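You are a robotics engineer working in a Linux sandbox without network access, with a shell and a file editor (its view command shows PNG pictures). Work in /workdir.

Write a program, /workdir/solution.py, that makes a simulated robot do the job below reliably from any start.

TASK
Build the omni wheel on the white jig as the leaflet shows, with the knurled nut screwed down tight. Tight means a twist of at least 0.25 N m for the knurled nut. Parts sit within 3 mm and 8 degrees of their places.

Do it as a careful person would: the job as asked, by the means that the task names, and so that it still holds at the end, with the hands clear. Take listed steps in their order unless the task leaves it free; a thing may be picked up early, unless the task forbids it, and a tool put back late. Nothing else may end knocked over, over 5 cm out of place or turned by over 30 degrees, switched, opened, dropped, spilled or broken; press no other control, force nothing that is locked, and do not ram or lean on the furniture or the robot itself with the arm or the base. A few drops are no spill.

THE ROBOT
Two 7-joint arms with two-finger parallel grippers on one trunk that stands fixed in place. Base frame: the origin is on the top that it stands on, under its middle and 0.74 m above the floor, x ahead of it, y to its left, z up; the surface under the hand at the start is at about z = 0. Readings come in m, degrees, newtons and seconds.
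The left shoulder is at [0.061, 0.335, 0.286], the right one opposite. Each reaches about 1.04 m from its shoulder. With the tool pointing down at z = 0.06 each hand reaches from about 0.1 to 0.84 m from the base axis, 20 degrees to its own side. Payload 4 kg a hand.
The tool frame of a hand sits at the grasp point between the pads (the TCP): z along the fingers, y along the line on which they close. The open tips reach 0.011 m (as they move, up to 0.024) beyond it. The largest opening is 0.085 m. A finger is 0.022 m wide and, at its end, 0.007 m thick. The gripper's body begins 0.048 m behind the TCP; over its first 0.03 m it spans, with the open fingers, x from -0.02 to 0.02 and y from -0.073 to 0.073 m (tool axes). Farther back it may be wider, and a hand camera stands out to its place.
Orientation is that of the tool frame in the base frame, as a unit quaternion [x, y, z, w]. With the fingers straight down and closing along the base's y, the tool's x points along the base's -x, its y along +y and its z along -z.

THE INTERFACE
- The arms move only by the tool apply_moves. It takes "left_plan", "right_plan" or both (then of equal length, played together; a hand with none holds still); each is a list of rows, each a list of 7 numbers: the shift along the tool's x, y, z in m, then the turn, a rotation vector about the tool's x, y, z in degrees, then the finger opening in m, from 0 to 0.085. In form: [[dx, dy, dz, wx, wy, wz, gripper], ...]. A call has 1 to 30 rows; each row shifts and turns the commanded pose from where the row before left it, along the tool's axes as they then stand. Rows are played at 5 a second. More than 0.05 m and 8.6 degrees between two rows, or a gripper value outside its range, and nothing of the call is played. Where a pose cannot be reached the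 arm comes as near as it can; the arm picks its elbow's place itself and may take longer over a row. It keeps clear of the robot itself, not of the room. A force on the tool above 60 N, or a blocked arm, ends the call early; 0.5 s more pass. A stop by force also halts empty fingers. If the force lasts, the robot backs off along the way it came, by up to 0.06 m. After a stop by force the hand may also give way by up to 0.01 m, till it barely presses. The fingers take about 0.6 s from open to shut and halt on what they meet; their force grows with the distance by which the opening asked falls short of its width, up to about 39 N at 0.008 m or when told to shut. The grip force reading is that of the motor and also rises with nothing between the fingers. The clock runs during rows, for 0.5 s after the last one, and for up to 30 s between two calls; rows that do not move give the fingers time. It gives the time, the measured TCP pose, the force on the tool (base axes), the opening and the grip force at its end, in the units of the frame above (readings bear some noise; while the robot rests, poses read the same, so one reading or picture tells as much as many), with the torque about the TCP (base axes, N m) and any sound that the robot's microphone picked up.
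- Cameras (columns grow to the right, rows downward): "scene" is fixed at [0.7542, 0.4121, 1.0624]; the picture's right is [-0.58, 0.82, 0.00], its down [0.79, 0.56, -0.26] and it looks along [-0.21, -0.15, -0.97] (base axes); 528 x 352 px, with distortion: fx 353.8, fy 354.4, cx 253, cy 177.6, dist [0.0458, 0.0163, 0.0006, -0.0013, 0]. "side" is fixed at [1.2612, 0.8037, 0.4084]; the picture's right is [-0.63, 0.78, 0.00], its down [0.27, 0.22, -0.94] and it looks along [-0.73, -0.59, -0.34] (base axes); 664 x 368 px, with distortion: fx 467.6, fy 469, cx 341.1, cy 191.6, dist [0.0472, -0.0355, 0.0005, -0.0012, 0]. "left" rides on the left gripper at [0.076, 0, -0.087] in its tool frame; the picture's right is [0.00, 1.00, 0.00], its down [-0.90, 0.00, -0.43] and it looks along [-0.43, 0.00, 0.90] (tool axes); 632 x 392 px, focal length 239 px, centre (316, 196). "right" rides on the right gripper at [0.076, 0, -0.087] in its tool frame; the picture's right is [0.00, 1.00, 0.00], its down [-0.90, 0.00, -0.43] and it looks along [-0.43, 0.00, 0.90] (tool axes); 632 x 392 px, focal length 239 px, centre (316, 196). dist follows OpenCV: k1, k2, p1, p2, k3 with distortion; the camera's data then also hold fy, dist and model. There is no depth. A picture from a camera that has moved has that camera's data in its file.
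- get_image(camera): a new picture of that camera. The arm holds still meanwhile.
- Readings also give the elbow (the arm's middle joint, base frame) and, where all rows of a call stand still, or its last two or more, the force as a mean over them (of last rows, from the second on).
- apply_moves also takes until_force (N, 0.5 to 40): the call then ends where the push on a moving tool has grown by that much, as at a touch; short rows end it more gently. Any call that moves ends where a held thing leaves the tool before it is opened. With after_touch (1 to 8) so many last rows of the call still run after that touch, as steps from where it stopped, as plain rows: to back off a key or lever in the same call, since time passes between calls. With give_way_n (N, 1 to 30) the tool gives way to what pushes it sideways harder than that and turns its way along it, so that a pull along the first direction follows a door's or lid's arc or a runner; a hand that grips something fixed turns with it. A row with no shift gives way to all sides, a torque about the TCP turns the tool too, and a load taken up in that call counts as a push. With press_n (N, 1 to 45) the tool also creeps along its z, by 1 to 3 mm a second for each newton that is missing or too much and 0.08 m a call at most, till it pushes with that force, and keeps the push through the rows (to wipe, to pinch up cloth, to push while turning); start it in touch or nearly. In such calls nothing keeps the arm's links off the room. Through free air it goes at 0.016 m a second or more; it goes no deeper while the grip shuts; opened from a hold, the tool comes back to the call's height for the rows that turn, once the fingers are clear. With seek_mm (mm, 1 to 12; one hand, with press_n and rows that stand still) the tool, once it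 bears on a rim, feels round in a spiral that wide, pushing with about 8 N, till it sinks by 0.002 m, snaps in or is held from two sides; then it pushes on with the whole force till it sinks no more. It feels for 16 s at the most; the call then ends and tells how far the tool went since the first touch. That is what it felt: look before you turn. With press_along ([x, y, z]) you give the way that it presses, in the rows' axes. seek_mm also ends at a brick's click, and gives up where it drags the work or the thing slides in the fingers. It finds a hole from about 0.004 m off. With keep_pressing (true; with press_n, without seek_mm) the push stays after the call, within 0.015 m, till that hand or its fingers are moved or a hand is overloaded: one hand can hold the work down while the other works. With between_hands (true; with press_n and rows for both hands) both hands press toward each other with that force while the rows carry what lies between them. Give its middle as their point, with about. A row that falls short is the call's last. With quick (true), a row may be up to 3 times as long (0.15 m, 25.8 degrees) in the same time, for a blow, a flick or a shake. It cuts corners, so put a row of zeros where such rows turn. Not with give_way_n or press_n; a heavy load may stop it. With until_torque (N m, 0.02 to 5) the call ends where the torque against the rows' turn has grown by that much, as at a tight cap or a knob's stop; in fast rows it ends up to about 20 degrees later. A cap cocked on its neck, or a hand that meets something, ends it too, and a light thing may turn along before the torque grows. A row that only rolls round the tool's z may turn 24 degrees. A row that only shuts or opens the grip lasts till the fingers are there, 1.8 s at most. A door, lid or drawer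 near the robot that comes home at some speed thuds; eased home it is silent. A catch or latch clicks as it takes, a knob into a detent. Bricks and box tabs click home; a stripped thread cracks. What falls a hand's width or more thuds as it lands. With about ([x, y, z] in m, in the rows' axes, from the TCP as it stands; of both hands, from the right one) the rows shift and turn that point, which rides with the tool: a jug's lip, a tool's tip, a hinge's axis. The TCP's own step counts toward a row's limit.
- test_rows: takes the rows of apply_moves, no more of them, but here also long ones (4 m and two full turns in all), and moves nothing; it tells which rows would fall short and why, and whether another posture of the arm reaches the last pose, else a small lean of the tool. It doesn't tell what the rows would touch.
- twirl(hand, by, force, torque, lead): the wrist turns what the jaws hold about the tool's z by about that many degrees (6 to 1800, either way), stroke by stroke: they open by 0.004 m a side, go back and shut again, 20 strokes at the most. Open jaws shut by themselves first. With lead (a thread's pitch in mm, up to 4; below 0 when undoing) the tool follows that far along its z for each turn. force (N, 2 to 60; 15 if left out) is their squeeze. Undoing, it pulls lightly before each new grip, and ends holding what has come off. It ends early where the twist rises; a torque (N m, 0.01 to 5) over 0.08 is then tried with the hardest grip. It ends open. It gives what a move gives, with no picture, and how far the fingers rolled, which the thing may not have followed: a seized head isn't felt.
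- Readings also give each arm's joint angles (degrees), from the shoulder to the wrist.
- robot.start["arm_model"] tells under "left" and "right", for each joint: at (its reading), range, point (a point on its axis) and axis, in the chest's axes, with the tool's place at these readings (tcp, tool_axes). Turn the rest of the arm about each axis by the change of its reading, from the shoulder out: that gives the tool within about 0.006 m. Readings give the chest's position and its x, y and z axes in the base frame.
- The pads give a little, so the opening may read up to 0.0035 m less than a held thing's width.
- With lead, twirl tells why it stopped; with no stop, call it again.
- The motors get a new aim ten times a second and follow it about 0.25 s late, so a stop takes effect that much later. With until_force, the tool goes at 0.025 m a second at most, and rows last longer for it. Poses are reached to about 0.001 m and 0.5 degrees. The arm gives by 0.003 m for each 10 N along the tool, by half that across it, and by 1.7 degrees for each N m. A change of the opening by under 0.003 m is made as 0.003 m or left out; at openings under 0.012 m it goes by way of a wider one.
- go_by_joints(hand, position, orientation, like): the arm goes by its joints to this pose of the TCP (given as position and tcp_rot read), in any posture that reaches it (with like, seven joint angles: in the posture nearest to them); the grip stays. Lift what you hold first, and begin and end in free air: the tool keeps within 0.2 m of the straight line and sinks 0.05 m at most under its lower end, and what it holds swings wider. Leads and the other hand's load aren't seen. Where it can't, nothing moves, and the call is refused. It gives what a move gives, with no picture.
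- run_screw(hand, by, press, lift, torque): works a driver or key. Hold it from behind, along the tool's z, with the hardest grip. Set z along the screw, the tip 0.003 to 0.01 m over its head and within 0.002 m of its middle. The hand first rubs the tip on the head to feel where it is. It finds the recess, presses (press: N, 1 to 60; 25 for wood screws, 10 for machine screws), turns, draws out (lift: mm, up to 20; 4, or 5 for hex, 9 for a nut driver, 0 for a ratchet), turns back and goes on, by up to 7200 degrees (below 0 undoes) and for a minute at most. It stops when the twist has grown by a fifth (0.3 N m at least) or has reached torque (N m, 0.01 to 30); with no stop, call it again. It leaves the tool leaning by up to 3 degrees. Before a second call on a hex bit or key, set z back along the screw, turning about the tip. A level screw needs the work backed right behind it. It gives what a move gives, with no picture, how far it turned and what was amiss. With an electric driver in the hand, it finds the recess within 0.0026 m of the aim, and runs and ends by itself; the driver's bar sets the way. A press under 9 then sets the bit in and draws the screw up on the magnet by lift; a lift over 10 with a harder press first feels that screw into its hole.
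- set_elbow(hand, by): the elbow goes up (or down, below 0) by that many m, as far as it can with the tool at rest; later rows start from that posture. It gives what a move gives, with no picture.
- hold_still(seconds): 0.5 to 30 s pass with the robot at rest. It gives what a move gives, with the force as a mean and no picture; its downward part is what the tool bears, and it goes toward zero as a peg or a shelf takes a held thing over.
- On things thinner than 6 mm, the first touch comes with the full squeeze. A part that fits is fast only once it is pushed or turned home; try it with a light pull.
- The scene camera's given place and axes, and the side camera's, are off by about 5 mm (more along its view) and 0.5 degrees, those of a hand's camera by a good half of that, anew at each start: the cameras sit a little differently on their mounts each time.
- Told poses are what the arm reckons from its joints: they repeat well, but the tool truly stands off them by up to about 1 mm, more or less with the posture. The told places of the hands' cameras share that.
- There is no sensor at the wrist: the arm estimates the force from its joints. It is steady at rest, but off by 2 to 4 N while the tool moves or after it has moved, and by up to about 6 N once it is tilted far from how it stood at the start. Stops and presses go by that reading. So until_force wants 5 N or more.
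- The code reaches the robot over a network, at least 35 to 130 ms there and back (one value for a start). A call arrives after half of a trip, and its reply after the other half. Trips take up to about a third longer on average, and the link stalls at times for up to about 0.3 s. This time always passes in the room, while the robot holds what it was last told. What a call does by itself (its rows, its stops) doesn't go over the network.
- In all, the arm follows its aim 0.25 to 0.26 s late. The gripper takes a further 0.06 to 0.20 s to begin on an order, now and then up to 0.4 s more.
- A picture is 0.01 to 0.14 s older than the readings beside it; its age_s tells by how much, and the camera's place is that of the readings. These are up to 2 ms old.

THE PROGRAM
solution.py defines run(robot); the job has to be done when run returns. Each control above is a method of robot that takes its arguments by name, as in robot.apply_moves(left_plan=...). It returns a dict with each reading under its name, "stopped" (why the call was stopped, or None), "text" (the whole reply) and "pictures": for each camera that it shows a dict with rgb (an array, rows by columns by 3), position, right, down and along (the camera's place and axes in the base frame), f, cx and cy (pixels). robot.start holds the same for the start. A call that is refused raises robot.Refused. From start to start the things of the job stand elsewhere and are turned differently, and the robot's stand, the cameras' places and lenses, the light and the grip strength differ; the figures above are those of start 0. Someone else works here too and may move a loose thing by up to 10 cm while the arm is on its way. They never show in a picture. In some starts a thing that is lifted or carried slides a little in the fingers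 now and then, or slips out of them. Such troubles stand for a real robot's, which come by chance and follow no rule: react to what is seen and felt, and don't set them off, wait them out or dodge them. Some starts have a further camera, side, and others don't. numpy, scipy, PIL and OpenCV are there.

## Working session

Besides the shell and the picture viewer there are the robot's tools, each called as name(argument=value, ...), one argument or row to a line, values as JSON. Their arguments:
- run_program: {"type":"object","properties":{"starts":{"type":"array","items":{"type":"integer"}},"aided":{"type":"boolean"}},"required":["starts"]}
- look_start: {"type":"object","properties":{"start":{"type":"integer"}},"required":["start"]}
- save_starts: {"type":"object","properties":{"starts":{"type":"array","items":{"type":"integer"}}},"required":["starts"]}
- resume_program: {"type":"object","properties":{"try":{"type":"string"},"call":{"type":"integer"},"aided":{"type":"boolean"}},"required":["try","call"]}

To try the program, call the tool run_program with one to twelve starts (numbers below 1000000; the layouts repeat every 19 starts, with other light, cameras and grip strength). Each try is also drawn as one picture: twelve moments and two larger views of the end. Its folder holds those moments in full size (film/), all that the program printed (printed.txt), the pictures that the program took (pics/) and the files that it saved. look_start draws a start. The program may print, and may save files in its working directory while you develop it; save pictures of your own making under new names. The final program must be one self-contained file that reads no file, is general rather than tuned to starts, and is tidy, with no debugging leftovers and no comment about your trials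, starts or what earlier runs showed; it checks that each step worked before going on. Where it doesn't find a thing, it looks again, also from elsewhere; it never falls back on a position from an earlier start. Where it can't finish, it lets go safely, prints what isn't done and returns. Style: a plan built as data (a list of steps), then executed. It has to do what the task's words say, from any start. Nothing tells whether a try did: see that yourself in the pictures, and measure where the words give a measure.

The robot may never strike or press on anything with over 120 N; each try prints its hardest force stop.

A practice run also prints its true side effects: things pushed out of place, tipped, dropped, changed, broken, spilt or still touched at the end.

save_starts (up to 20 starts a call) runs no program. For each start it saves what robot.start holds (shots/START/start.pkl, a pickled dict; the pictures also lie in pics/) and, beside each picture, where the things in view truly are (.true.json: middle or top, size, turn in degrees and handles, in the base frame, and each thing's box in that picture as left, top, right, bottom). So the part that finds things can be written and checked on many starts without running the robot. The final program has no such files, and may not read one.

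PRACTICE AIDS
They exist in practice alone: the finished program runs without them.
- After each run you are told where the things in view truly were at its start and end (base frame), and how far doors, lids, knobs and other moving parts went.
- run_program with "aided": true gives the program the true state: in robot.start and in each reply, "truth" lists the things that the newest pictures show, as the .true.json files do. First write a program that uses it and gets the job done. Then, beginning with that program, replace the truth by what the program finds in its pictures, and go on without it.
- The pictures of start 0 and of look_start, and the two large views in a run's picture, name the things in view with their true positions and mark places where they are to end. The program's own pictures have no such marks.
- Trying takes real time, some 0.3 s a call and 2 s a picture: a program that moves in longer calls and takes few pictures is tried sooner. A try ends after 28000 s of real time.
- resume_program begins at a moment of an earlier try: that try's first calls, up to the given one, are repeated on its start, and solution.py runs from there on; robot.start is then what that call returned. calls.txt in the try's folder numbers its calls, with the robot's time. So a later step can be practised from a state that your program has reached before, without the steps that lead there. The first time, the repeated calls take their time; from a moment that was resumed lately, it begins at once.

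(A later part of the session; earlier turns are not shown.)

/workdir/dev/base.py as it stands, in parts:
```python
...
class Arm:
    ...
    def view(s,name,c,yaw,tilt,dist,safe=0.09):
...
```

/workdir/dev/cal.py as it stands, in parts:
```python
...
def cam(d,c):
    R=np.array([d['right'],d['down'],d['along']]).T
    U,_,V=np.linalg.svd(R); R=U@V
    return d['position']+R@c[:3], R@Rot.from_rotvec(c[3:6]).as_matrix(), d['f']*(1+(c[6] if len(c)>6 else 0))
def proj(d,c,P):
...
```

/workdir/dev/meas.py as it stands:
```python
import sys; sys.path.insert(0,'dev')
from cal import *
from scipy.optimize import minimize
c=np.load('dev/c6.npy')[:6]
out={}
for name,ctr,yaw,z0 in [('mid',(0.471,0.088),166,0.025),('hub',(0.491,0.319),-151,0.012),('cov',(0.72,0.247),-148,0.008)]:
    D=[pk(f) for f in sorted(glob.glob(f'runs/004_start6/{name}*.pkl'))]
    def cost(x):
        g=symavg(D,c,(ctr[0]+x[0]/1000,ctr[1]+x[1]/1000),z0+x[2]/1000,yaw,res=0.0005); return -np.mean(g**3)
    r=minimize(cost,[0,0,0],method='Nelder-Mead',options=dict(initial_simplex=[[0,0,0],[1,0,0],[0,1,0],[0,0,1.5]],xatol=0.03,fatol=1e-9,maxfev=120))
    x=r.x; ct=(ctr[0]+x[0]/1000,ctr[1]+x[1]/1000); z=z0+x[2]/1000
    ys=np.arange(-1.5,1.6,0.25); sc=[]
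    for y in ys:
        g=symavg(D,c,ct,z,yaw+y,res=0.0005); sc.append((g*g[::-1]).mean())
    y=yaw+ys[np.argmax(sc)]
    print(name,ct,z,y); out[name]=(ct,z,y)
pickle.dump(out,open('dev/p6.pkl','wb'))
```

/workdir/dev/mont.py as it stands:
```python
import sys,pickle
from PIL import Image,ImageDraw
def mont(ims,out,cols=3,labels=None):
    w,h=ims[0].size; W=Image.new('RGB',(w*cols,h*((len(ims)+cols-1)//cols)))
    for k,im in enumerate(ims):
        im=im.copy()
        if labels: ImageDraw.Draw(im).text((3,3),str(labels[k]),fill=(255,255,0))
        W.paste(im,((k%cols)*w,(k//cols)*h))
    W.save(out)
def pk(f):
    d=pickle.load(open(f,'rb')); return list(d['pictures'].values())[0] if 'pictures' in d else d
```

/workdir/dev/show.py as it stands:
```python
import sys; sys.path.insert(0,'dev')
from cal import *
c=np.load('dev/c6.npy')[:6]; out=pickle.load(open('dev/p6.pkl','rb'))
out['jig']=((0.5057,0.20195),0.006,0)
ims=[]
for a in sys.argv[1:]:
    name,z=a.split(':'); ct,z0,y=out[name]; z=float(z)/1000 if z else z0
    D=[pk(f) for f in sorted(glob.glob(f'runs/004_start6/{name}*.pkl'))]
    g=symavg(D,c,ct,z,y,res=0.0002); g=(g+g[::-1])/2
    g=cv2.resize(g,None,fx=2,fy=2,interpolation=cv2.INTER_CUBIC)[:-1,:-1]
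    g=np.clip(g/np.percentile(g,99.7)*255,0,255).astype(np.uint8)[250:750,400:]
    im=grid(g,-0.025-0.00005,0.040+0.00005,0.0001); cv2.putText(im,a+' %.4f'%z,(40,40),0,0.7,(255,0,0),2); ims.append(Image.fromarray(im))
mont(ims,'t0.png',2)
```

View /workdir/t0.png

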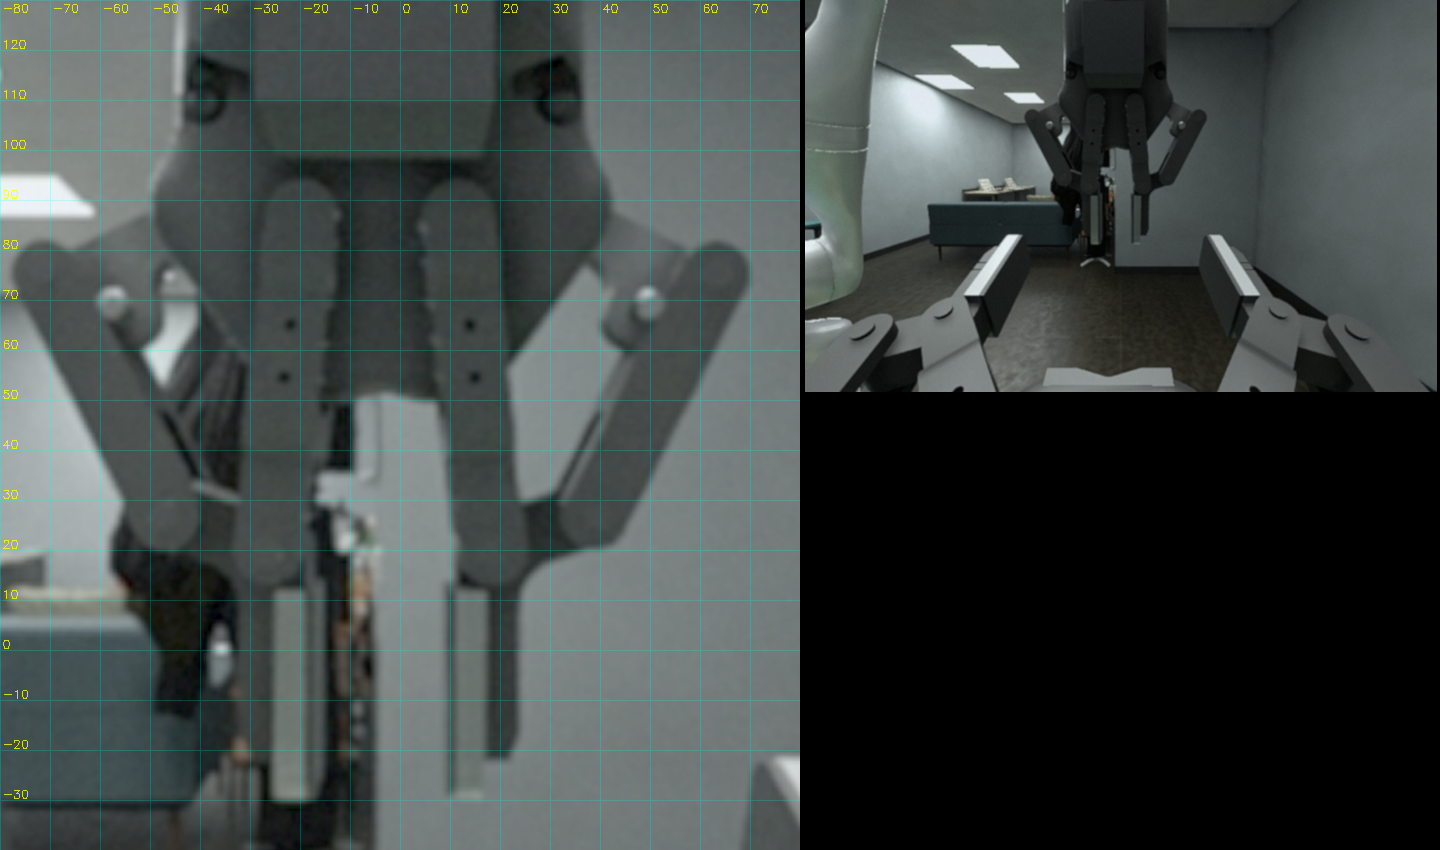

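```bash
cd /workdir
cat > dev/a_geom.py <<'EOF'
"""Builds the omni wheel on its jig: hub, five rollers, middle plate, five rollers, cover, washer, nut.

Every part is found in pictures, fitted with a model of its edges, gripped, measured again in the
hand over its place, lowered by feel and checked. Lengths are in m and angles in degrees, except in
the tables of shapes, which are in mm. A pose is a 4 x 4 matrix in the base frame.
"""
import itertools

import cv2
import numpy as np
from scipy.optimize import least_squares
from scipy.spatial.transform import Rotation

MM = 0.001
UP = np.array([0.0, 0.0, 1.0])


class Trouble(Exception):
    """Something didn't go as planned; the step may be tried again."""


class GiveUp(Exception):
    """The job can't be finished."""


# ---------------------------------------------------------------- geometry

def turn(vector):
    return Rotation.from_rotvec(vector, degrees=True).as_matrix()


def turn_of(matrix):
    return Rotation.from_matrix(matrix).as_rotvec(degrees=True)


def heading(angle):
    return np.array([np.cos(np.radians(angle)), np.sin(np.radians(angle)), 0.0])


def bearing(vector):
    return float(np.degrees(np.arctan2(vector[1], vector[0])))


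def wrap(angle, period=360.0):
    return (angle + period / 2) % period - period / 2


def length(vectors):
    return np.linalg.norm(vectors, axis=-1)


def unit(vectors):
    return vectors / np.maximum(length(vectors), 1e-12)[..., None]


def ramp(value, zero, one):
    return np.clip((value - zero) / (one - zero), 0.0, 1.0)


def pose(position=(0, 0, 0), axes=np.eye(3)):
    matrix = np.eye(4)
    matrix[:3, :3], matrix[:3, 3] = axes, position
    return matrix


def level(x=0.0, y=0.0, z=0.0, yaw=0.0):
    return pose((x, y, z), turn(UP * yaw))


def shifted(matrix, shift):
    return pose(shift) @ matrix


def carry(matrix, points):
    return points @ matrix[:3, :3].T + matrix[:3, 3]


def inverse(matrix):
    return np.linalg.inv(matrix)


def yaw_of(matrix):
    return bearing(matrix[:3, 0])


def angle_between(a, b):
    return float(np.degrees(np.arccos(np.clip(a @ b, -1, 1))))


def box(x, y, z, step):
    """Points that fill the box with these three ranges."""
    ticks = [np.linspace(a, b, int(np.ceil(abs(b - a) / step)) + 1) for a, b in (x, y, z)]
    return np.stack(np.meshgrid(*ticks, indexing="ij"), -1).reshape(-1, 3)


EOF
cat > dev/b_shapes.py <<'EOF'
# ---------------------------------------------------------------- shapes of the parts (mm)

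def circle(radius, middle=(0, 0), corners=48):
    angles = np.arange(corners) * 2 * np.pi / corners
    return np.c_[np.cos(angles), np.sin(angles)] * radius + middle


def pentagon(apothem):
    return circle(apothem / np.cos(np.pi / 5), corners=5)


def star(half_pocket, first_pocket):
    """A plate's outline, from the line between the middle of a pocket and the middle of an arm."""
    half = np.c_[half_pocket, np.zeros(len(half_pocket))]
    sector = np.r_[half[::-1] * [1, -1, 1], half]
    return np.concatenate([sector @ turn(UP * (first_pocket + 72 * k)).T for k in range(5)])[:, :2]


def prism(outline, bottom, top, hole=None):
    return [(bottom, outline), (top, outline)], hole


def lathe(profile, hole=None):
    return [(z, circle(radius)) for z, radius in profile], hole


class Shape:
    """A part's model, made of solids that are stacks of outlines: its edges and what lies inside it."""
    CELL, REACH, SPACING = 0.25, 70.0, 1.6

    def __init__(self, solids, axes=np.eye(3)):
        self.axes = axes
        size = int(2 * self.REACH / self.CELL)
        self.low, self.high = np.full((size, size), 1e3), np.full((size, size), -1e3)
        edges = []
        for levels, hole in solids:
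            self._fill(levels, hole)
            edges += self._edges(levels)
            if hole is not None:
                edges += self._edges([(levels[0][0], hole[::-1]), (levels[-1][0], hole[::-1])])
        self.points, self.tangents, self.face_a, self.face_b = np.array(edges).transpose(1, 0, 2) @ axes.T
        self.points *= MM
        self.sharp = (self.face_a * self.face_b).sum(1) < 0.8
        self.extent = np.array([self.points.min(0), self.points.max(0)])
        self.middle = np.array([0, 0, self.extent[:, 2].mean()])
        grid = box(*(self.extent + [[1.5 * MM], [-1.5 * MM]]).T, step=np.ptp(self.extent, axis=0).max() / 20)
        self.body = grid[self.holds(grid)]

    def _fill(self, levels, hole):
        def area(outline):
            corners = np.round(((outline + self.REACH) / self.CELL - 0.5) * 16).astype(np.int32)
            return cv2.fillPoly(np.zeros(self.low.shape, np.uint8), [corners], 1, shift=4) > 0

        for (z0, outline0), (z1, outline1) in zip(levels, levels[1:]):
            inside = area((outline0 + outline1) / 2)
            if hole is not None:
                inside &= ~area(hole)
            self.low[inside] = np.minimum(self.low[inside], z0)
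            self.high[inside] = np.maximum(self.high[inside], z1)

    def _edges(self, levels):
        """Points along the edges of a stack, each with its direction and the two faces' normals."""
        rings = np.array([np.c_[outline, np.full(len(outline), z)] for z, outline in levels])
        onward = np.roll(rings, -1, 1)
        sides = unit(np.cross(onward[:-1] - rings[:-1], rings[1:] - rings[:-1]))
        cap = np.broadcast_to(UP, (1,) + sides.shape[1:])
        lines = [(rings, onward, np.r_[-cap, sides], np.r_[sides, cap]),
                 (rings[:-1], rings[1:], np.roll(sides, 1, 1), sides)]
        samples = []
        for group in lines:
            for start, end, face_a, face_b in zip(*(part.reshape(-1, 3) for part in group)):
                count = max(1, round(length(end - start) / self.SPACING))
                samples += [(start + (end - start) * (k + 0.5) / count, unit(end - start), face_a, face_b)
                            for k in range(count)]
        return samples

    def holds(self, points):
        """Which of these points (m, in the part's frame) lie inside the part."""
        local = points @ self.axes / MM
        cell = np.clip((local[..., :2] + self.REACH) / self.CELL, 0, len(self.low) - 1).astype(int)
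        cell = cell[..., 1], cell[..., 0]
        return (self.low[cell] < local[..., 2]) & (local[..., 2] < self.high[cell])


EOF
cat > dev/b2_parts.py <<'EOF'
POCKET = [(22.5, 8.5), (36.5, 17.3), (56.2, 17.3), (55.3, 24.0), (53.2, 28.3)]
SEATED_POCKET = POCKET[:2] + [(46.8, 17.3), (46.8, 24.0), (52.8, 24.0), (52.8, 17.3)] + POCKET[2:]
BARREL = [(z, 12.0 - 2.7 * (z / 16.5) ** 2) for z in np.linspace(-16.5, 16.5, 13)]
SCREWS = [prism(circle(2.7, 35.4 * heading(72 * k)[:2], 12), 5.9, 6.5) for k in range(5)]

SHAPES = {
    "jig": Shape([lathe([(0, 45.3), (6, 45.3)]), lathe([(6, 22), (20, 22)]), prism(pentagon(7.2), 20, 29)] + SCREWS),
    "hub": Shape([prism(star(SEATED_POCKET, 0), 0, 11.3), prism(pentagon(12.4), 11.3, 42.3),
                  lathe([(42.3, 6), (61.5, 6), (62.5, 5)])]),
    "middle": Shape([prism(star(POCKET, 0), 0, 11, pentagon(13.1)),
                     prism(star(SEATED_POCKET, 36), 11, 25, pentagon(13.1))]),
    "cover": Shape([prism(star(POCKET, 36), 0, 8, pentagon(13.1))]),
    "washer": Shape([lathe([(0, 21), (8, 21)], circle(6.5, corners=24))]),
    "nut": Shape([lathe([(0, 18.5), (14, 18.5)], circle(6.3, corners=24))]),
    "roller": Shape([lathe(BARREL), lathe([(-23.5, 2.5), (23.5, 2.5)])], axes=turn([90, 0, 0])),
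}


EOF
cat > dev/c_vision.py <<'EOF'
# ---------------------------------------------------------------- the gripper's shape

def tip_reach(opening):
    """How far the finger tips reach beyond the TCP; they move on an arc."""
    return 0.011 + 0.05715 * (np.sqrt(1 - (opening / 2 / 0.05715 - 0.096) ** 2) - 0.7627)


def gripper_blocks(opening):
    """The gripper as convex blocks in the tool frame, each given by its corners."""
    face, tip = opening / 2 / MM, tip_reach(opening) / MM
    sections = [  # half width in x, then corners in (y, z)
        (11, [(face, tip), (face + 6.5, tip), (face, tip - 38), (face + 6.5, tip - 38)]),
        (7.5, [(face + 6, tip - 6.5), (face + 13, tip - 6.5), (face, tip - 45), (face + 13, tip - 45)]),
        (19.5, [(face, tip - 39), (face + 14, tip - 39), (6, -85), (20, -85)]),
        (13.5, [(face + 10, tip - 40), (face + 31, tip - 44), (face + 31, tip - 55), (66, -74), (40, -80)]),
    ]
    blocks = [[(x, side * y, z) for x in (-half, half) for y, z in corners]
              for half, corners in sections for side in (-1, 1)]
    blocks.append([(x, y, z) for x, z in ((-20, -48), (20, -48), (-37, -78), (37, -78)) for y in (-35, 35)])
    return [np.array(block) * MM for block in blocks]


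# ---------------------------------------------------------------- pictures

class View:
    """One picture with its camera. For a hand's camera also the tool's pose and the gripper's outline."""

    def __init__(self, picture, mount=np.zeros(6), tool=None, opening=None):
        self.rgb = np.asarray(picture["rgb"], np.float32)
        told_axes = np.array([picture["right"], picture["down"], picture["along"]]).T
        self.told = pose(picture["position"], Rotation.from_matrix(told_axes).as_matrix())
        self.focal = np.array([picture["f"], picture.get("fy", picture["f"])])
        self.centre = np.array([picture["cx"], picture["cy"]]) - 0.5
        self.bend = np.asarray(picture.get("dist", np.zeros(5)), float)
        self.tool, self.opening = tool, opening
        self.correct(mount)
        self.clear = np.zeros(self.rgb.shape[:2], np.uint8)
        self.clear[2:-2, 2:-2] = 1
        if tool is not None:
            for block in gripper_blocks(opening):
                self.cover(carry(tool, block), margin=2 if mount.any() else 10)

    def correct(self, mount):
        """Applies how the camera truly sits: a shift and a turn, in its own axes."""
        self.camera = self.told @ pose(mount[:3], turn(mount[3:]))
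        self.eye = self.camera[:3, 3]

    def project(self, points):
        local = (points - self.eye) @ self.camera[:3, :3]
        flat = np.clip(local[..., :2] / np.maximum(local[..., 2:], 1e-4), -50, 50)
        if self.bend.any():
            k1, k2, p1, p2, k3 = self.bend
            x, y = flat[..., 0], flat[..., 1]
            r2 = np.minimum(x * x + y * y, 1.5)
            flat = flat * (1 + r2 * (k1 + r2 * (k2 + r2 * k3)))[..., None] + np.stack(
                [2 * p1 * x * y + p2 * (r2 + 2 * x * x), p1 * (r2 + 2 * y * y) + 2 * p2 * x * y], -1)
        return flat * self.focal + self.centre

    def cover(self, corners, margin):
        """Marks what a convex thing with these corners hides."""
        hull = cv2.convexHull(np.round(self.project(corners)).astype(np.int32))
        cv2.fillConvexPoly(self.clear, hull, 0)
        cv2.polylines(self.clear, [hull], True, 0, 2 * margin)

    @staticmethod
    def sample(image, pixels, smooth=cv2.INTER_LINEAR):
        """The image's values at these pixels (any shape by 2); zero outside it."""
        flat = pixels.reshape(-1, 2).astype(np.float32)
        rows = np.resize(flat, (len(flat) // 512 + 1, 512, 2))
        values = cv2.remap(image, rows, None, smooth).reshape(-1, *image.shape[2:])
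        return values[:len(flat)].reshape(pixels.shape[:-1] + image.shape[2:])

    def shows(self, points, things=()):
        """Which points are in the picture and hidden neither by the gripper nor by these (shape, pose)."""
        seen = self.sample(self.clear, self.project(points), cv2.INTER_NEAREST) > 0
        steps = np.r_[np.arange(0.7, 20, 0.9), np.arange(20, 80, 2.0)][:, None] * MM
        for shape, where in things:
            local = carry(inverse(where), points[seen])
            rays = unit(carry(inverse(where), self.eye) - local)
            seen[seen] = ~shape.holds(local[:, None] + rays[:, None] * steps).any(1)
        return seen


class Edges:
    """The edges of a shape that a view should show, and the picture's edges that lie near each of them."""
    STEP = 0.5

    def __init__(self, view, shape, where, axes, spread, others):
        rotation = where[:3, :3]
        to_eye = carry(inverse(where), view.eye) - shape.points
        front_a, front_b = (shape.face_a * to_eye).sum(1) > 0, (shape.face_b * to_eye).sum(1) > 0
        use = np.flatnonzero((front_a != front_b) | (shape.sharp & front_a))
        lifted = shape.points[use] + 0.45 * MM * unit(shape.face_a[use] + shape.face_b[use])
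        use = use[view.shows(carry(where, lifted), [(shape, where), *others])]
        points = carry(where, shape.points[use])
        pixels = view.project(points)
        along = unit(view.project(points + shape.tangents[use] @ rotation.T * 0.1 * MM) - pixels)
        across = along[:, ::-1] * [1, -1]
        arms = points - carry(where, shape.middle)
        moves = [np.broadcast_to(axis, arms.shape) for axis in axes.T]
        moves += [np.cross(axis, arms) * np.radians(1) for axis in axes.T]
        self.gain = np.stack([((view.project(points + 0.01 * move * size) - pixels) * across).sum(1) * 100
                              for move, size in zip(moves, spread)], 1)
        self.view, self.local, self.pixels, self.along, self.across = view, shape.points[use], pixels, along, across

    def search(self, reach):
        """Finds the strongest steps in colour within so many pixels across each edge."""
        offsets = np.arange(-reach - 1.5, reach + 1.6, self.STEP)
        lines = self.pixels[:, None] + self.across[:, None] * offsets[:, None]
        colour = sum(View.sample(self.view.rgb, lines + self.along[:, None] * side, cv2.INTER_CUBIC)
                     for side in (-1, 0, 1)) / 3
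        slope = length(colour[:, 2:] - colour[:, :-2])
        contrast = slope / (colour[:, 1:-1].mean(2) + 40)
        before, here, after = slope[:, :-2], slope[:, 1:-1], slope[:, 2:]
        peak = (here > before) & (here >= after) & (View.sample(self.view.clear, lines[:, 2:-2]) > 0)
        strength = peak * contrast[:, 1:-1] ** 2 / (contrast[:, 1:-1] ** 2 + 0.2 ** 2)
        place = offsets[2:-2] + self.STEP * (before - after) / np.minimum(2 * (before + after - 2 * here), -1e-6)
        best = np.argsort(-strength, axis=1)[:, :7]
        self.found, self.strength = np.take_along_axis(place, best, 1), np.take_along_axis(strength, best, 1)


class Fit:
    """The pose near a guess at which a shape's edges lie on the edges in the views.

    spread tells how uncertain the guess is: three shifts (mm) and three turns along the given axes.
    """

    def __init__(self, views, shape, guess, spread, axes=np.eye(3), others=()):
        self.views, self.shape, self.guess, self.axes, self.others = views, shape, guess, axes, others
        self.spread = np.array(spread, float) * [MM, MM, MM, 1, 1, 1]
        self.state, self.quality, self.pose, self.count = np.zeros(6), 0.0, guess, 0
        for wide, blurs in ((True, (1.5, 1.0)), (False, (1.2, 0.9, 0.7)), (False, (0.7, 0.6, 0.6))):
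            if not self._look(wide):
                self.quality = 0.0
                return
            step = self._scan() if wide else np.zeros(6)
            for blur in blurs:
                step = self._refine(step, blur)
            self.state = self.state + step
            self.pose = self._pose_at(self.state)
            self.quality = float(self._match(step, 0.8).max(1).mean())

    def _pose_at(self, state):
        change = state * self.spread
        pivot = carry(self.guess, self.shape.middle)
        return pose(pivot + self.axes @ change[:3], turn(self.axes @ change[3:])) @ shifted(self.guess, -pivot)

    def _look(self, wide):
        self.edges = [Edges(view, self.shape, self.pose, self.axes, self.spread, self.others) for view in self.views]
        self.edges = [edges for edges in self.edges if len(edges.pixels)]
        self.count = sum(len(edges.pixels) for edges in self.edges)
        if self.count < 12:
            return False
        self.gain = np.concatenate([edges.gain for edges in self.edges])
        self.reach = int(np.clip(3 * np.percentile(length(self.gain), 90), 4, 30)) if wide else 4
        for edges in self.edges:
            edges.search(self.reach)
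        self.found = np.concatenate([edges.found for edges in self.edges])
        self.strength = np.concatenate([edges.strength for edges in self.edges])
        return True

    def _match(self, step, blur):
        return self.strength * np.exp(-0.5 * ((self.found - (self.gain @ step)[:, None]) / blur) ** 2)

    def _scan(self):
        """Tries many poses, then more round the best ones."""
        random = np.random.default_rng(0)
        rows = random.permutation(self.count)[:400]
        offsets = np.arange(-self.reach, self.reach + 0.1, Edges.STEP)
        trials = random.normal(size=(2500, 6)) * 1.3
        for blur, keep, jitter in ((max(1.5, self.reach / 9), 40, 0.3), (1.4, 15, 0.12), (1.0, 1, 0.0)):
            miss = (self.found[rows, None] - offsets[:, None]) / blur
            table = (self.strength[rows, None] * np.exp(-0.5 * miss ** 2)).max(2)
            column = np.round((trials @ self.gain[rows].T + self.reach) / Edges.STEP).astype(int)
            score = table[np.arange(len(rows)), np.clip(column, 0, len(offsets) - 1)].mean(1)
            best = trials[np.argsort(0.003 * (trials ** 2).sum(1) - score)[:keep]]
            trials = np.r_[best, np.repeat(best, 1200 // keep, 0) + random.normal(size=(1200, 6)) * jitter]
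        return best[0]

    def _refine(self, step, blur):
        for _ in range(3):
            match = self._match(step, blur)
            self.weight = match.max(1)
            self.target = np.take_along_axis(self.found, match.argmax(1)[:, None], 1)[:, 0]
            pull = self.gain.T * self.weight
            self.sureness = pull @ self.gain + np.eye(6)
            step = np.linalg.solve(self.sureness, pull @ self.target - self.state)
        return step


EOF
cat > dev/lib.py <<'EOF'
import pickle,glob,sys,time,json
from PIL import Image,ImageDraw
import os
_src=''.join(open('/workdir/dev/'+f).read() for f in sorted(os.listdir('/workdir/dev')) if f[0] in 'abcde' and f.endswith('.py') and ('_' in f[:3]))
exec(compile(_src,'sol','exec'))
np.set_printoptions(suppress=True,linewidth=200)
def pk(f):
    d=pickle.load(open(f,'rb')); return list(d['pictures'].values())[0] if 'pictures' in d else d
def load(f,mount=np.zeros(6)):
    d=pk(f); return View(d,mount,pose(d['tp'],d['tR']),d['w'])
def mont(ims,out,cols=3,labels=None):
    w,h=ims[0].size; W=Image.new('RGB',(w*cols,h*((len(ims)+cols-1)//cols)))
    for k,im in enumerate(ims):
        im=im.copy()
        if labels: ImageDraw.Draw(im).text((3,3),str(labels[k]),fill=(255,255,0))
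        W.paste(im,((k%cols)*w,(k//cols)*h))
    W.save(out)
def draw(view,fits,half=110,size=480,ctr=None,mask=True):
    fits=fits if isinstance(fits,list) else [fits]
    c=view.project(carry(fits[0].pose,fits[0].shape.middle)) if ctr is None else np.array(ctr,float)
    s=size/2/half; M=np.array([[s,0,size/2-s*c[0]],[0,s,size/2-s*c[1]]])
    im=cv2.warpAffine(view.rgb,M,(size,size),flags=cv2.INTER_CUBIC).clip(0,255).astype(np.uint8)
    if mask:
        m=cv2.warpAffine(view.clear,M,(size,size)); im[(m==0)]=(im[m==0]*0.7+[0,0,50]).astype(np.uint8)
    for f in fits:
        e=Edges(view,f.shape,f.pose,f.axes,f.spread,f.others)
        if not len(e.pixels): continue
        e.search(4); w=(e.strength*np.exp(-0.5*(e.found/0.8)**2)).max(1)
        for p,ww in zip(e.pixels@M[:,:2].T+M[:,2],w):
            cv2.circle(im,tuple(np.round(p*16).astype(int)),14,(0,255,255) if ww>0.35 else (255,0,255),-1,cv2.LINE_AA,4)
    return Image.fromarray(im)
def desc(f):
    T=f.pose; return f"{(T[:3,3]*1000).round(2)} yaw {yaw_of(T):.2f} tilt {T[2,:2].round(3)*57.3} q {f.quality:.2f} n {f.count}"
EOF
mkdir -p dev/old; mv dev/e[1-5].py dev/base.py dev/cal.py dev/meas.py dev/show.py dev/zs.py dev/mont.py dev/old/
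cat > dev/t1.py <<'EOF'
import sys; sys.path.insert(0,'dev')
from lib import *
c=np.load('dev/c6.npy')[:6]; c[3:]=np.degrees(c[3:])
ims=[]
for name,kind,g in [('jig','jig',level(0.503,0.204,0,183)),('hub','hub',level(0.492,0.316,0,-148)),('mid','middle',level(0.469,0.089,0,163)),('cov','cover',level(0.720,0.246,0,-145)),('wash','washer',level(0.872,0.147,0,0)),('nut','nut',level(0.954,0.076,0,0)),('tray','roller',level(0.365,0.175,0.018,0))]:
    V=[load(f,c) for f in sorted(glob.glob(f'runs/004_start6/{name}*.pkl'))]
    for v in V:
        t=time.time(); f=Fit([v],SHAPES[kind],g,[3,3,1,0.2,0.2,4]); print(kind,desc(f),'%.2fs'%(time.time()-t))
    f=Fit(V,SHAPES[kind],g,[3,3,1,0.2,0.2,4]); print('ALL',kind,desc(f))
    ims.append(draw(V[0],f,half=45 if kind in('washer','nut','roller') else 70 if kind=='jig' else 110))
    if kind=='roller': ims.append(draw(V[1],f,half=45))
mont(ims,'t0.png',4)
EOF
python3 dev/t1.py
```

```text
Traceback (most recent call last):
  File "/workdir/dev/t1.py", line 2, in <module>
    from lib import *
  File "/workdir/dev/lib.py", line 5, in <module>
    exec(compile(_src,'sol','exec'))
    ~~~~^^^^^^^^^^^^^^^^^^^^^^^^^^^^
  File "sol", line 99, in <module>
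NameError: name 'prism' is not defined. Did you mean: 'print'?
```

View /workdir/t0.png

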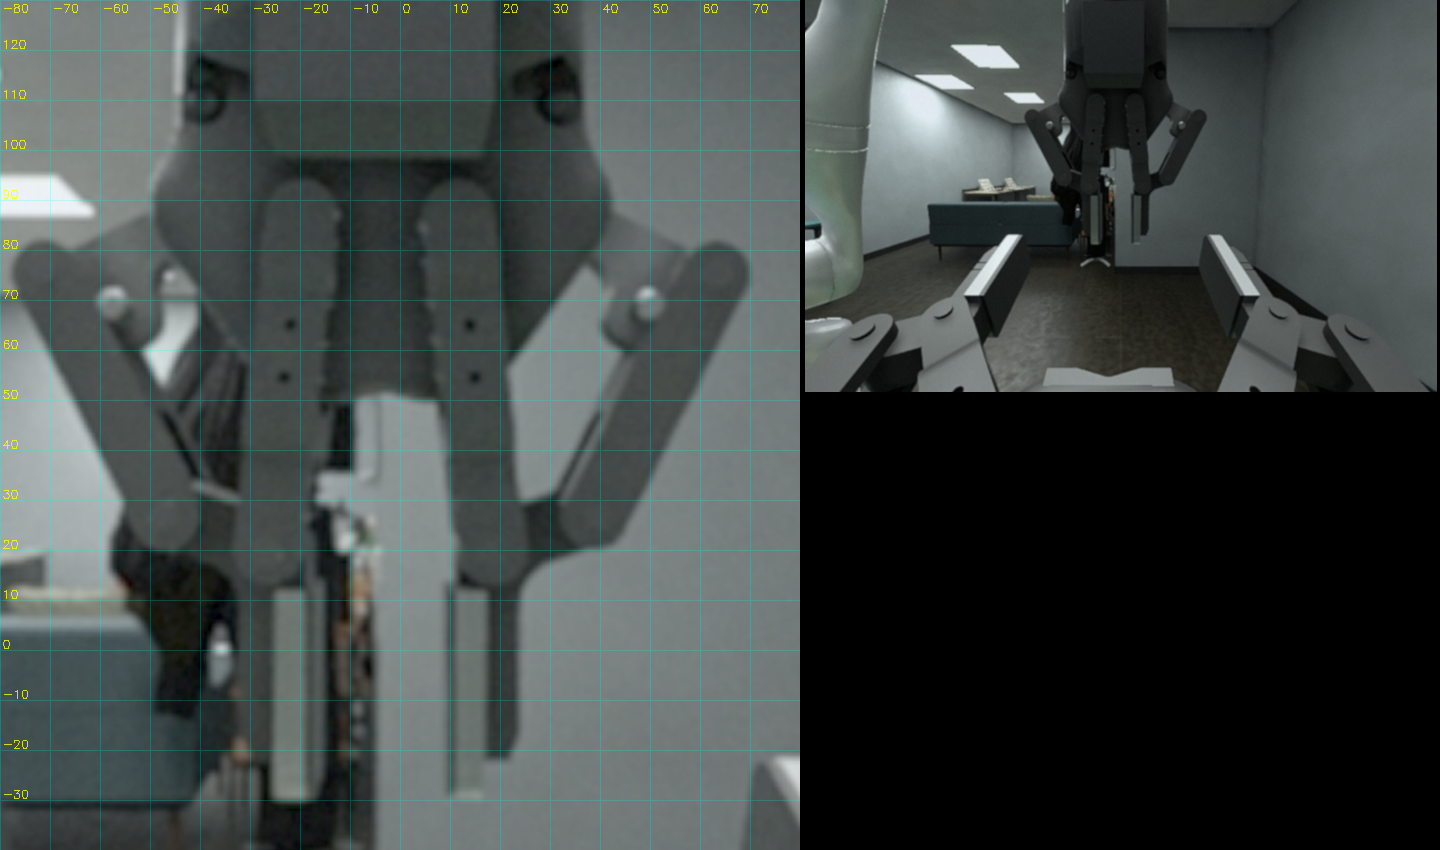

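```bash
cd /workdir; mv dev/b_shapes.py dev/b1_shapes.py; python3 dev/t1.py
```

```text
jig [505.63 201.86  -1.29] yaw -179.94 tilt [0.0573 0.    ] q 0.54 n 589 0.10s
jig [505.7  201.89  -1.56] yaw -179.88 tilt [ 0. -0.] q 0.58 n 441 0.08s
jig [505.49 201.71  -1.52] yaw -179.82 tilt [-0.1146 -0.    ] q 0.57 n 575 0.05s
jig [505.84 201.81  -1.86] yaw -178.92 tilt [0.1146 0.    ] q 0.61 n 422 0.05s
jig [505.54 201.96  -0.82] yaw -179.92 tilt [0.0573 0.    ] q 0.58 n 603 0.04s
jig [505.28 202.06  -1.08] yaw -179.59 tilt [-0.      0.0573] q 0.52 n 588 0.06s
jig [505.63 202.34  -1.62] yaw 179.72 tilt [-0.      0.0573] q 0.54 n 584 0.08s
jig [505.68 201.95  -1.67] yaw -180.00 tilt [ 0.0573 -0.    ] q 0.58 n 441 0.05s
jig [505.79 202.12  -1.81] yaw -179.89 tilt [ 0.1146 -0.    ] q 0.54 n 575 0.05s
ALL jig [505.6  201.94  -1.26] yaw -179.90 tilt [0.0573 0.    ] q 0.53 n 4808
hub [490.37 317.92  -2.39] yaw -150.78 tilt [-0.      0.1719] q 0.46 n 1086 0.09s
hub [489.88 318.1   -1.51] yaw -150.87 tilt [0.0573 0.    ] q 0.58 n 1102 0.08s
hub [490.43 318.2   -1.75] yaw -150.74 tilt [ 0.0573 -0.    ] q 0.61 n 1106 0.07s
hub [489.16 318.54  -1.65] yaw -150.68 tilt [ 0.1719 -0.1146] q 0.53 n 1036 0.07s
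hub [489.6  318.61  -1.94] yaw -150.70 tilt [ 0.     -0.1146] q 0.57 n 1096 0.07s
hub [489.47 318.27  -1.97] yaw -150.65 tilt [ 0.0573 -0.1719] q 0.59 n 1097 0.07s
ALL hub [489.8  318.31  -1.29] yaw -150.72 tilt [-0.     -0.1146] q 0.50 n 6521
middle [471.75  87.78  -2.35] yaw 165.99 tilt [ 0.1719 -0.    ] q 0.46 n 1424 0.15s
middle [471.82  87.36  -2.06] yaw 165.90 tilt [-0.     -0.0573] q 0.43 n 1781 0.10s
middle [471.58  87.21  -2.11] yaw 165.83 tilt [0.0573 0.0573] q 0.43 n 1799 0.10s
middle [470.96  88.03  -1.4 ] yaw 165.78 tilt [-0.1146 -0.    ] q 0.47 n 1400 0.08s
middle [471.05  87.48  -1.92] yaw 165.79 tilt [-0.0573 -0.2292] q 0.51 n 1467 0.08s
middle [471.3   87.72  -1.95] yaw 165.80 tilt [-0.0573  0.    ] q 0.44 n 1806 0.10s
middle [471.74  86.73  -1.91] yaw 165.86 tilt [0.0573 0.    ] q 0.44 n 1421 0.08s
ALL middle [471.43  87.55  -1.35] yaw 165.87 tilt [ 0.0573 -0.1719] q 0.40 n 11040
cover [722.36 248.89  -1.69] yaw -148.20 tilt [-0.0573  0.    ] q 0.48 n 703 0.06s
cover [721.93 248.07  -1.28] yaw -148.21 tilt [-0.      0.0573] q 0.45 n 738 0.06s
cover [722.51 248.05  -1.37] yaw -148.20 tilt [0.0573 0.0573] q 0.43 n 742 0.10s
cover [721.55 248.34  -1.64] yaw -148.15 tilt [ 0.1146 -0.    ] q 0.49 n 676 0.08s
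cover [721.74 247.92  -1.53] yaw -148.17 tilt [-0.1719  0.0573] q 0.44 n 765 0.05s
ALL cover [721.96 248.3   -0.95] yaw -148.20 tilt [0.0573 0.1146] q 0.42 n 3618
washer [874.35 147.16  -2.96] yaw 0.08 tilt [ 0. -0.] q 0.68 n 179 0.02s
washer [875.22 146.74  -2.3 ] yaw -0.11 tilt [ 0. -0.] q 0.62 n 185 0.02s
ALL washer [874.68 146.94  -1.63] yaw 0.22 tilt [-0.0573 -0.    ] q 0.51 n 364
nut [955.56  75.23  -1.71] yaw 0.08 tilt [-0.0573 -0.    ] q 0.48 n 194 0.02s
nut [955.94  75.    -1.76] yaw -0.25 tilt [-0.1146  0.    ] q 0.53 n 187 0.02s
ALL nut [955.71  75.11  -1.69] yaw -0.03 tilt [-0.1146 -0.    ] q 0.49 n 384
roller [365.03 174.88  15.29] yaw 1.09 tilt [0. 0.] q 0.48 n 197 0.02s
roller [365.02 173.05  15.81] yaw -0.58 tilt [-0.      0.1146] q 0.51 n 175 0.02s
roller [362.96 174.79  15.25] yaw -1.41 tilt [0.     0.0573] q 0.48 n 198 0.02s
ALL roller [364.63 175.43  17.19] yaw -1.03 tilt [0.     0.1719] q 0.39 n 571
```

```bash
cd /workdir; ls; ls dev dev/old; cat dev/a_geom.py
```

```text
dev
m_scene.png
pics
runs
shots
solution.py
start0
t.png
t0.png
t1.png
dev:
a_geom.py
b1_shapes.py
b2_parts.py
c6.npy
c_vision.py
lib.py
old
p6.pkl
t1.py

dev/old:
base.py
cal.py
e1.py
e2.py
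e3.py
e4.py
e5.py
meas.py
mont.py
show.py
zs.py
"""Builds the omni wheel on its jig: hub, five rollers, middle plate, five rollers, cover, washer, nut.

Every part is found in pictures, fitted with a model of its edges, gripped, measured again in the
hand over its place, lowered by feel and checked. Lengths are in m and angles in degrees, except in
the tables of shapes, which are in mm. A pose is a 4 x 4 matrix in the base frame.
"""
import itertools

import cv2
import numpy as np
from scipy.optimize import least_squares
from scipy.spatial.transform import Rotation

MM = 0.001
UP = np.array([0.0, 0.0, 1.0])


class Trouble(Exception):
    """Something didn't go as planned; the step may be tried again."""


class GiveUp(Exception):
    """The job can't be finished."""


# ---------------------------------------------------------------- geometry

def turn(vector):
    return Rotation.from_rotvec(vector, degrees=True).as_matrix()


def turn_of(matrix):
    return Rotation.from_matrix(matrix).as_rotvec(degrees=True)


def heading(angle):
    return np.array([np.cos(np.radians(angle)), np.sin(np.radians(angle)), 0.0])


def bearing(vector):
    return float(np.degrees(np.arctan2(vector[1], vector[0])))


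def wrap(angle, period=360.0):
    return (angle + period / 2) % period - period / 2


def length(vectors):
    return np.linalg.norm(vectors, axis=-1)


def unit(vectors):
    return vectors / np.maximum(length(vectors), 1e-12)[..., None]


def ramp(value, zero, one):
    return np.clip((value - zero) / (one - zero), 0.0, 1.0)


def pose(position=(0, 0, 0), axes=np.eye(3)):
    matrix = np.eye(4)
    matrix[:3, :3], matrix[:3, 3] = axes, position
    return matrix


def level(x=0.0, y=0.0, z=0.0, yaw=0.0):
    return pose((x, y, z), turn(UP * yaw))


def shifted(matrix, shift):
    return pose(shift) @ matrix


def carry(matrix, points):
    return points @ matrix[:3, :3].T + matrix[:3, 3]


def inverse(matrix):
    return np.linalg.inv(matrix)


def yaw_of(matrix):
    return bearing(matrix[:3, 0])


def angle_between(a, b):
    return float(np.degrees(np.arccos(np.clip(a @ b, -1, 1))))


def box(x, y, z, step):
    """Points that fill the box with these three ranges."""
    ticks = [np.linspace(a, b, int(np.ceil(abs(b - a) / step)) + 1) for a, b in (x, y, z)]
    return np.stack(np.meshgrid(*ticks, indexing="ij"), -1).reshape(-1, 3)
```

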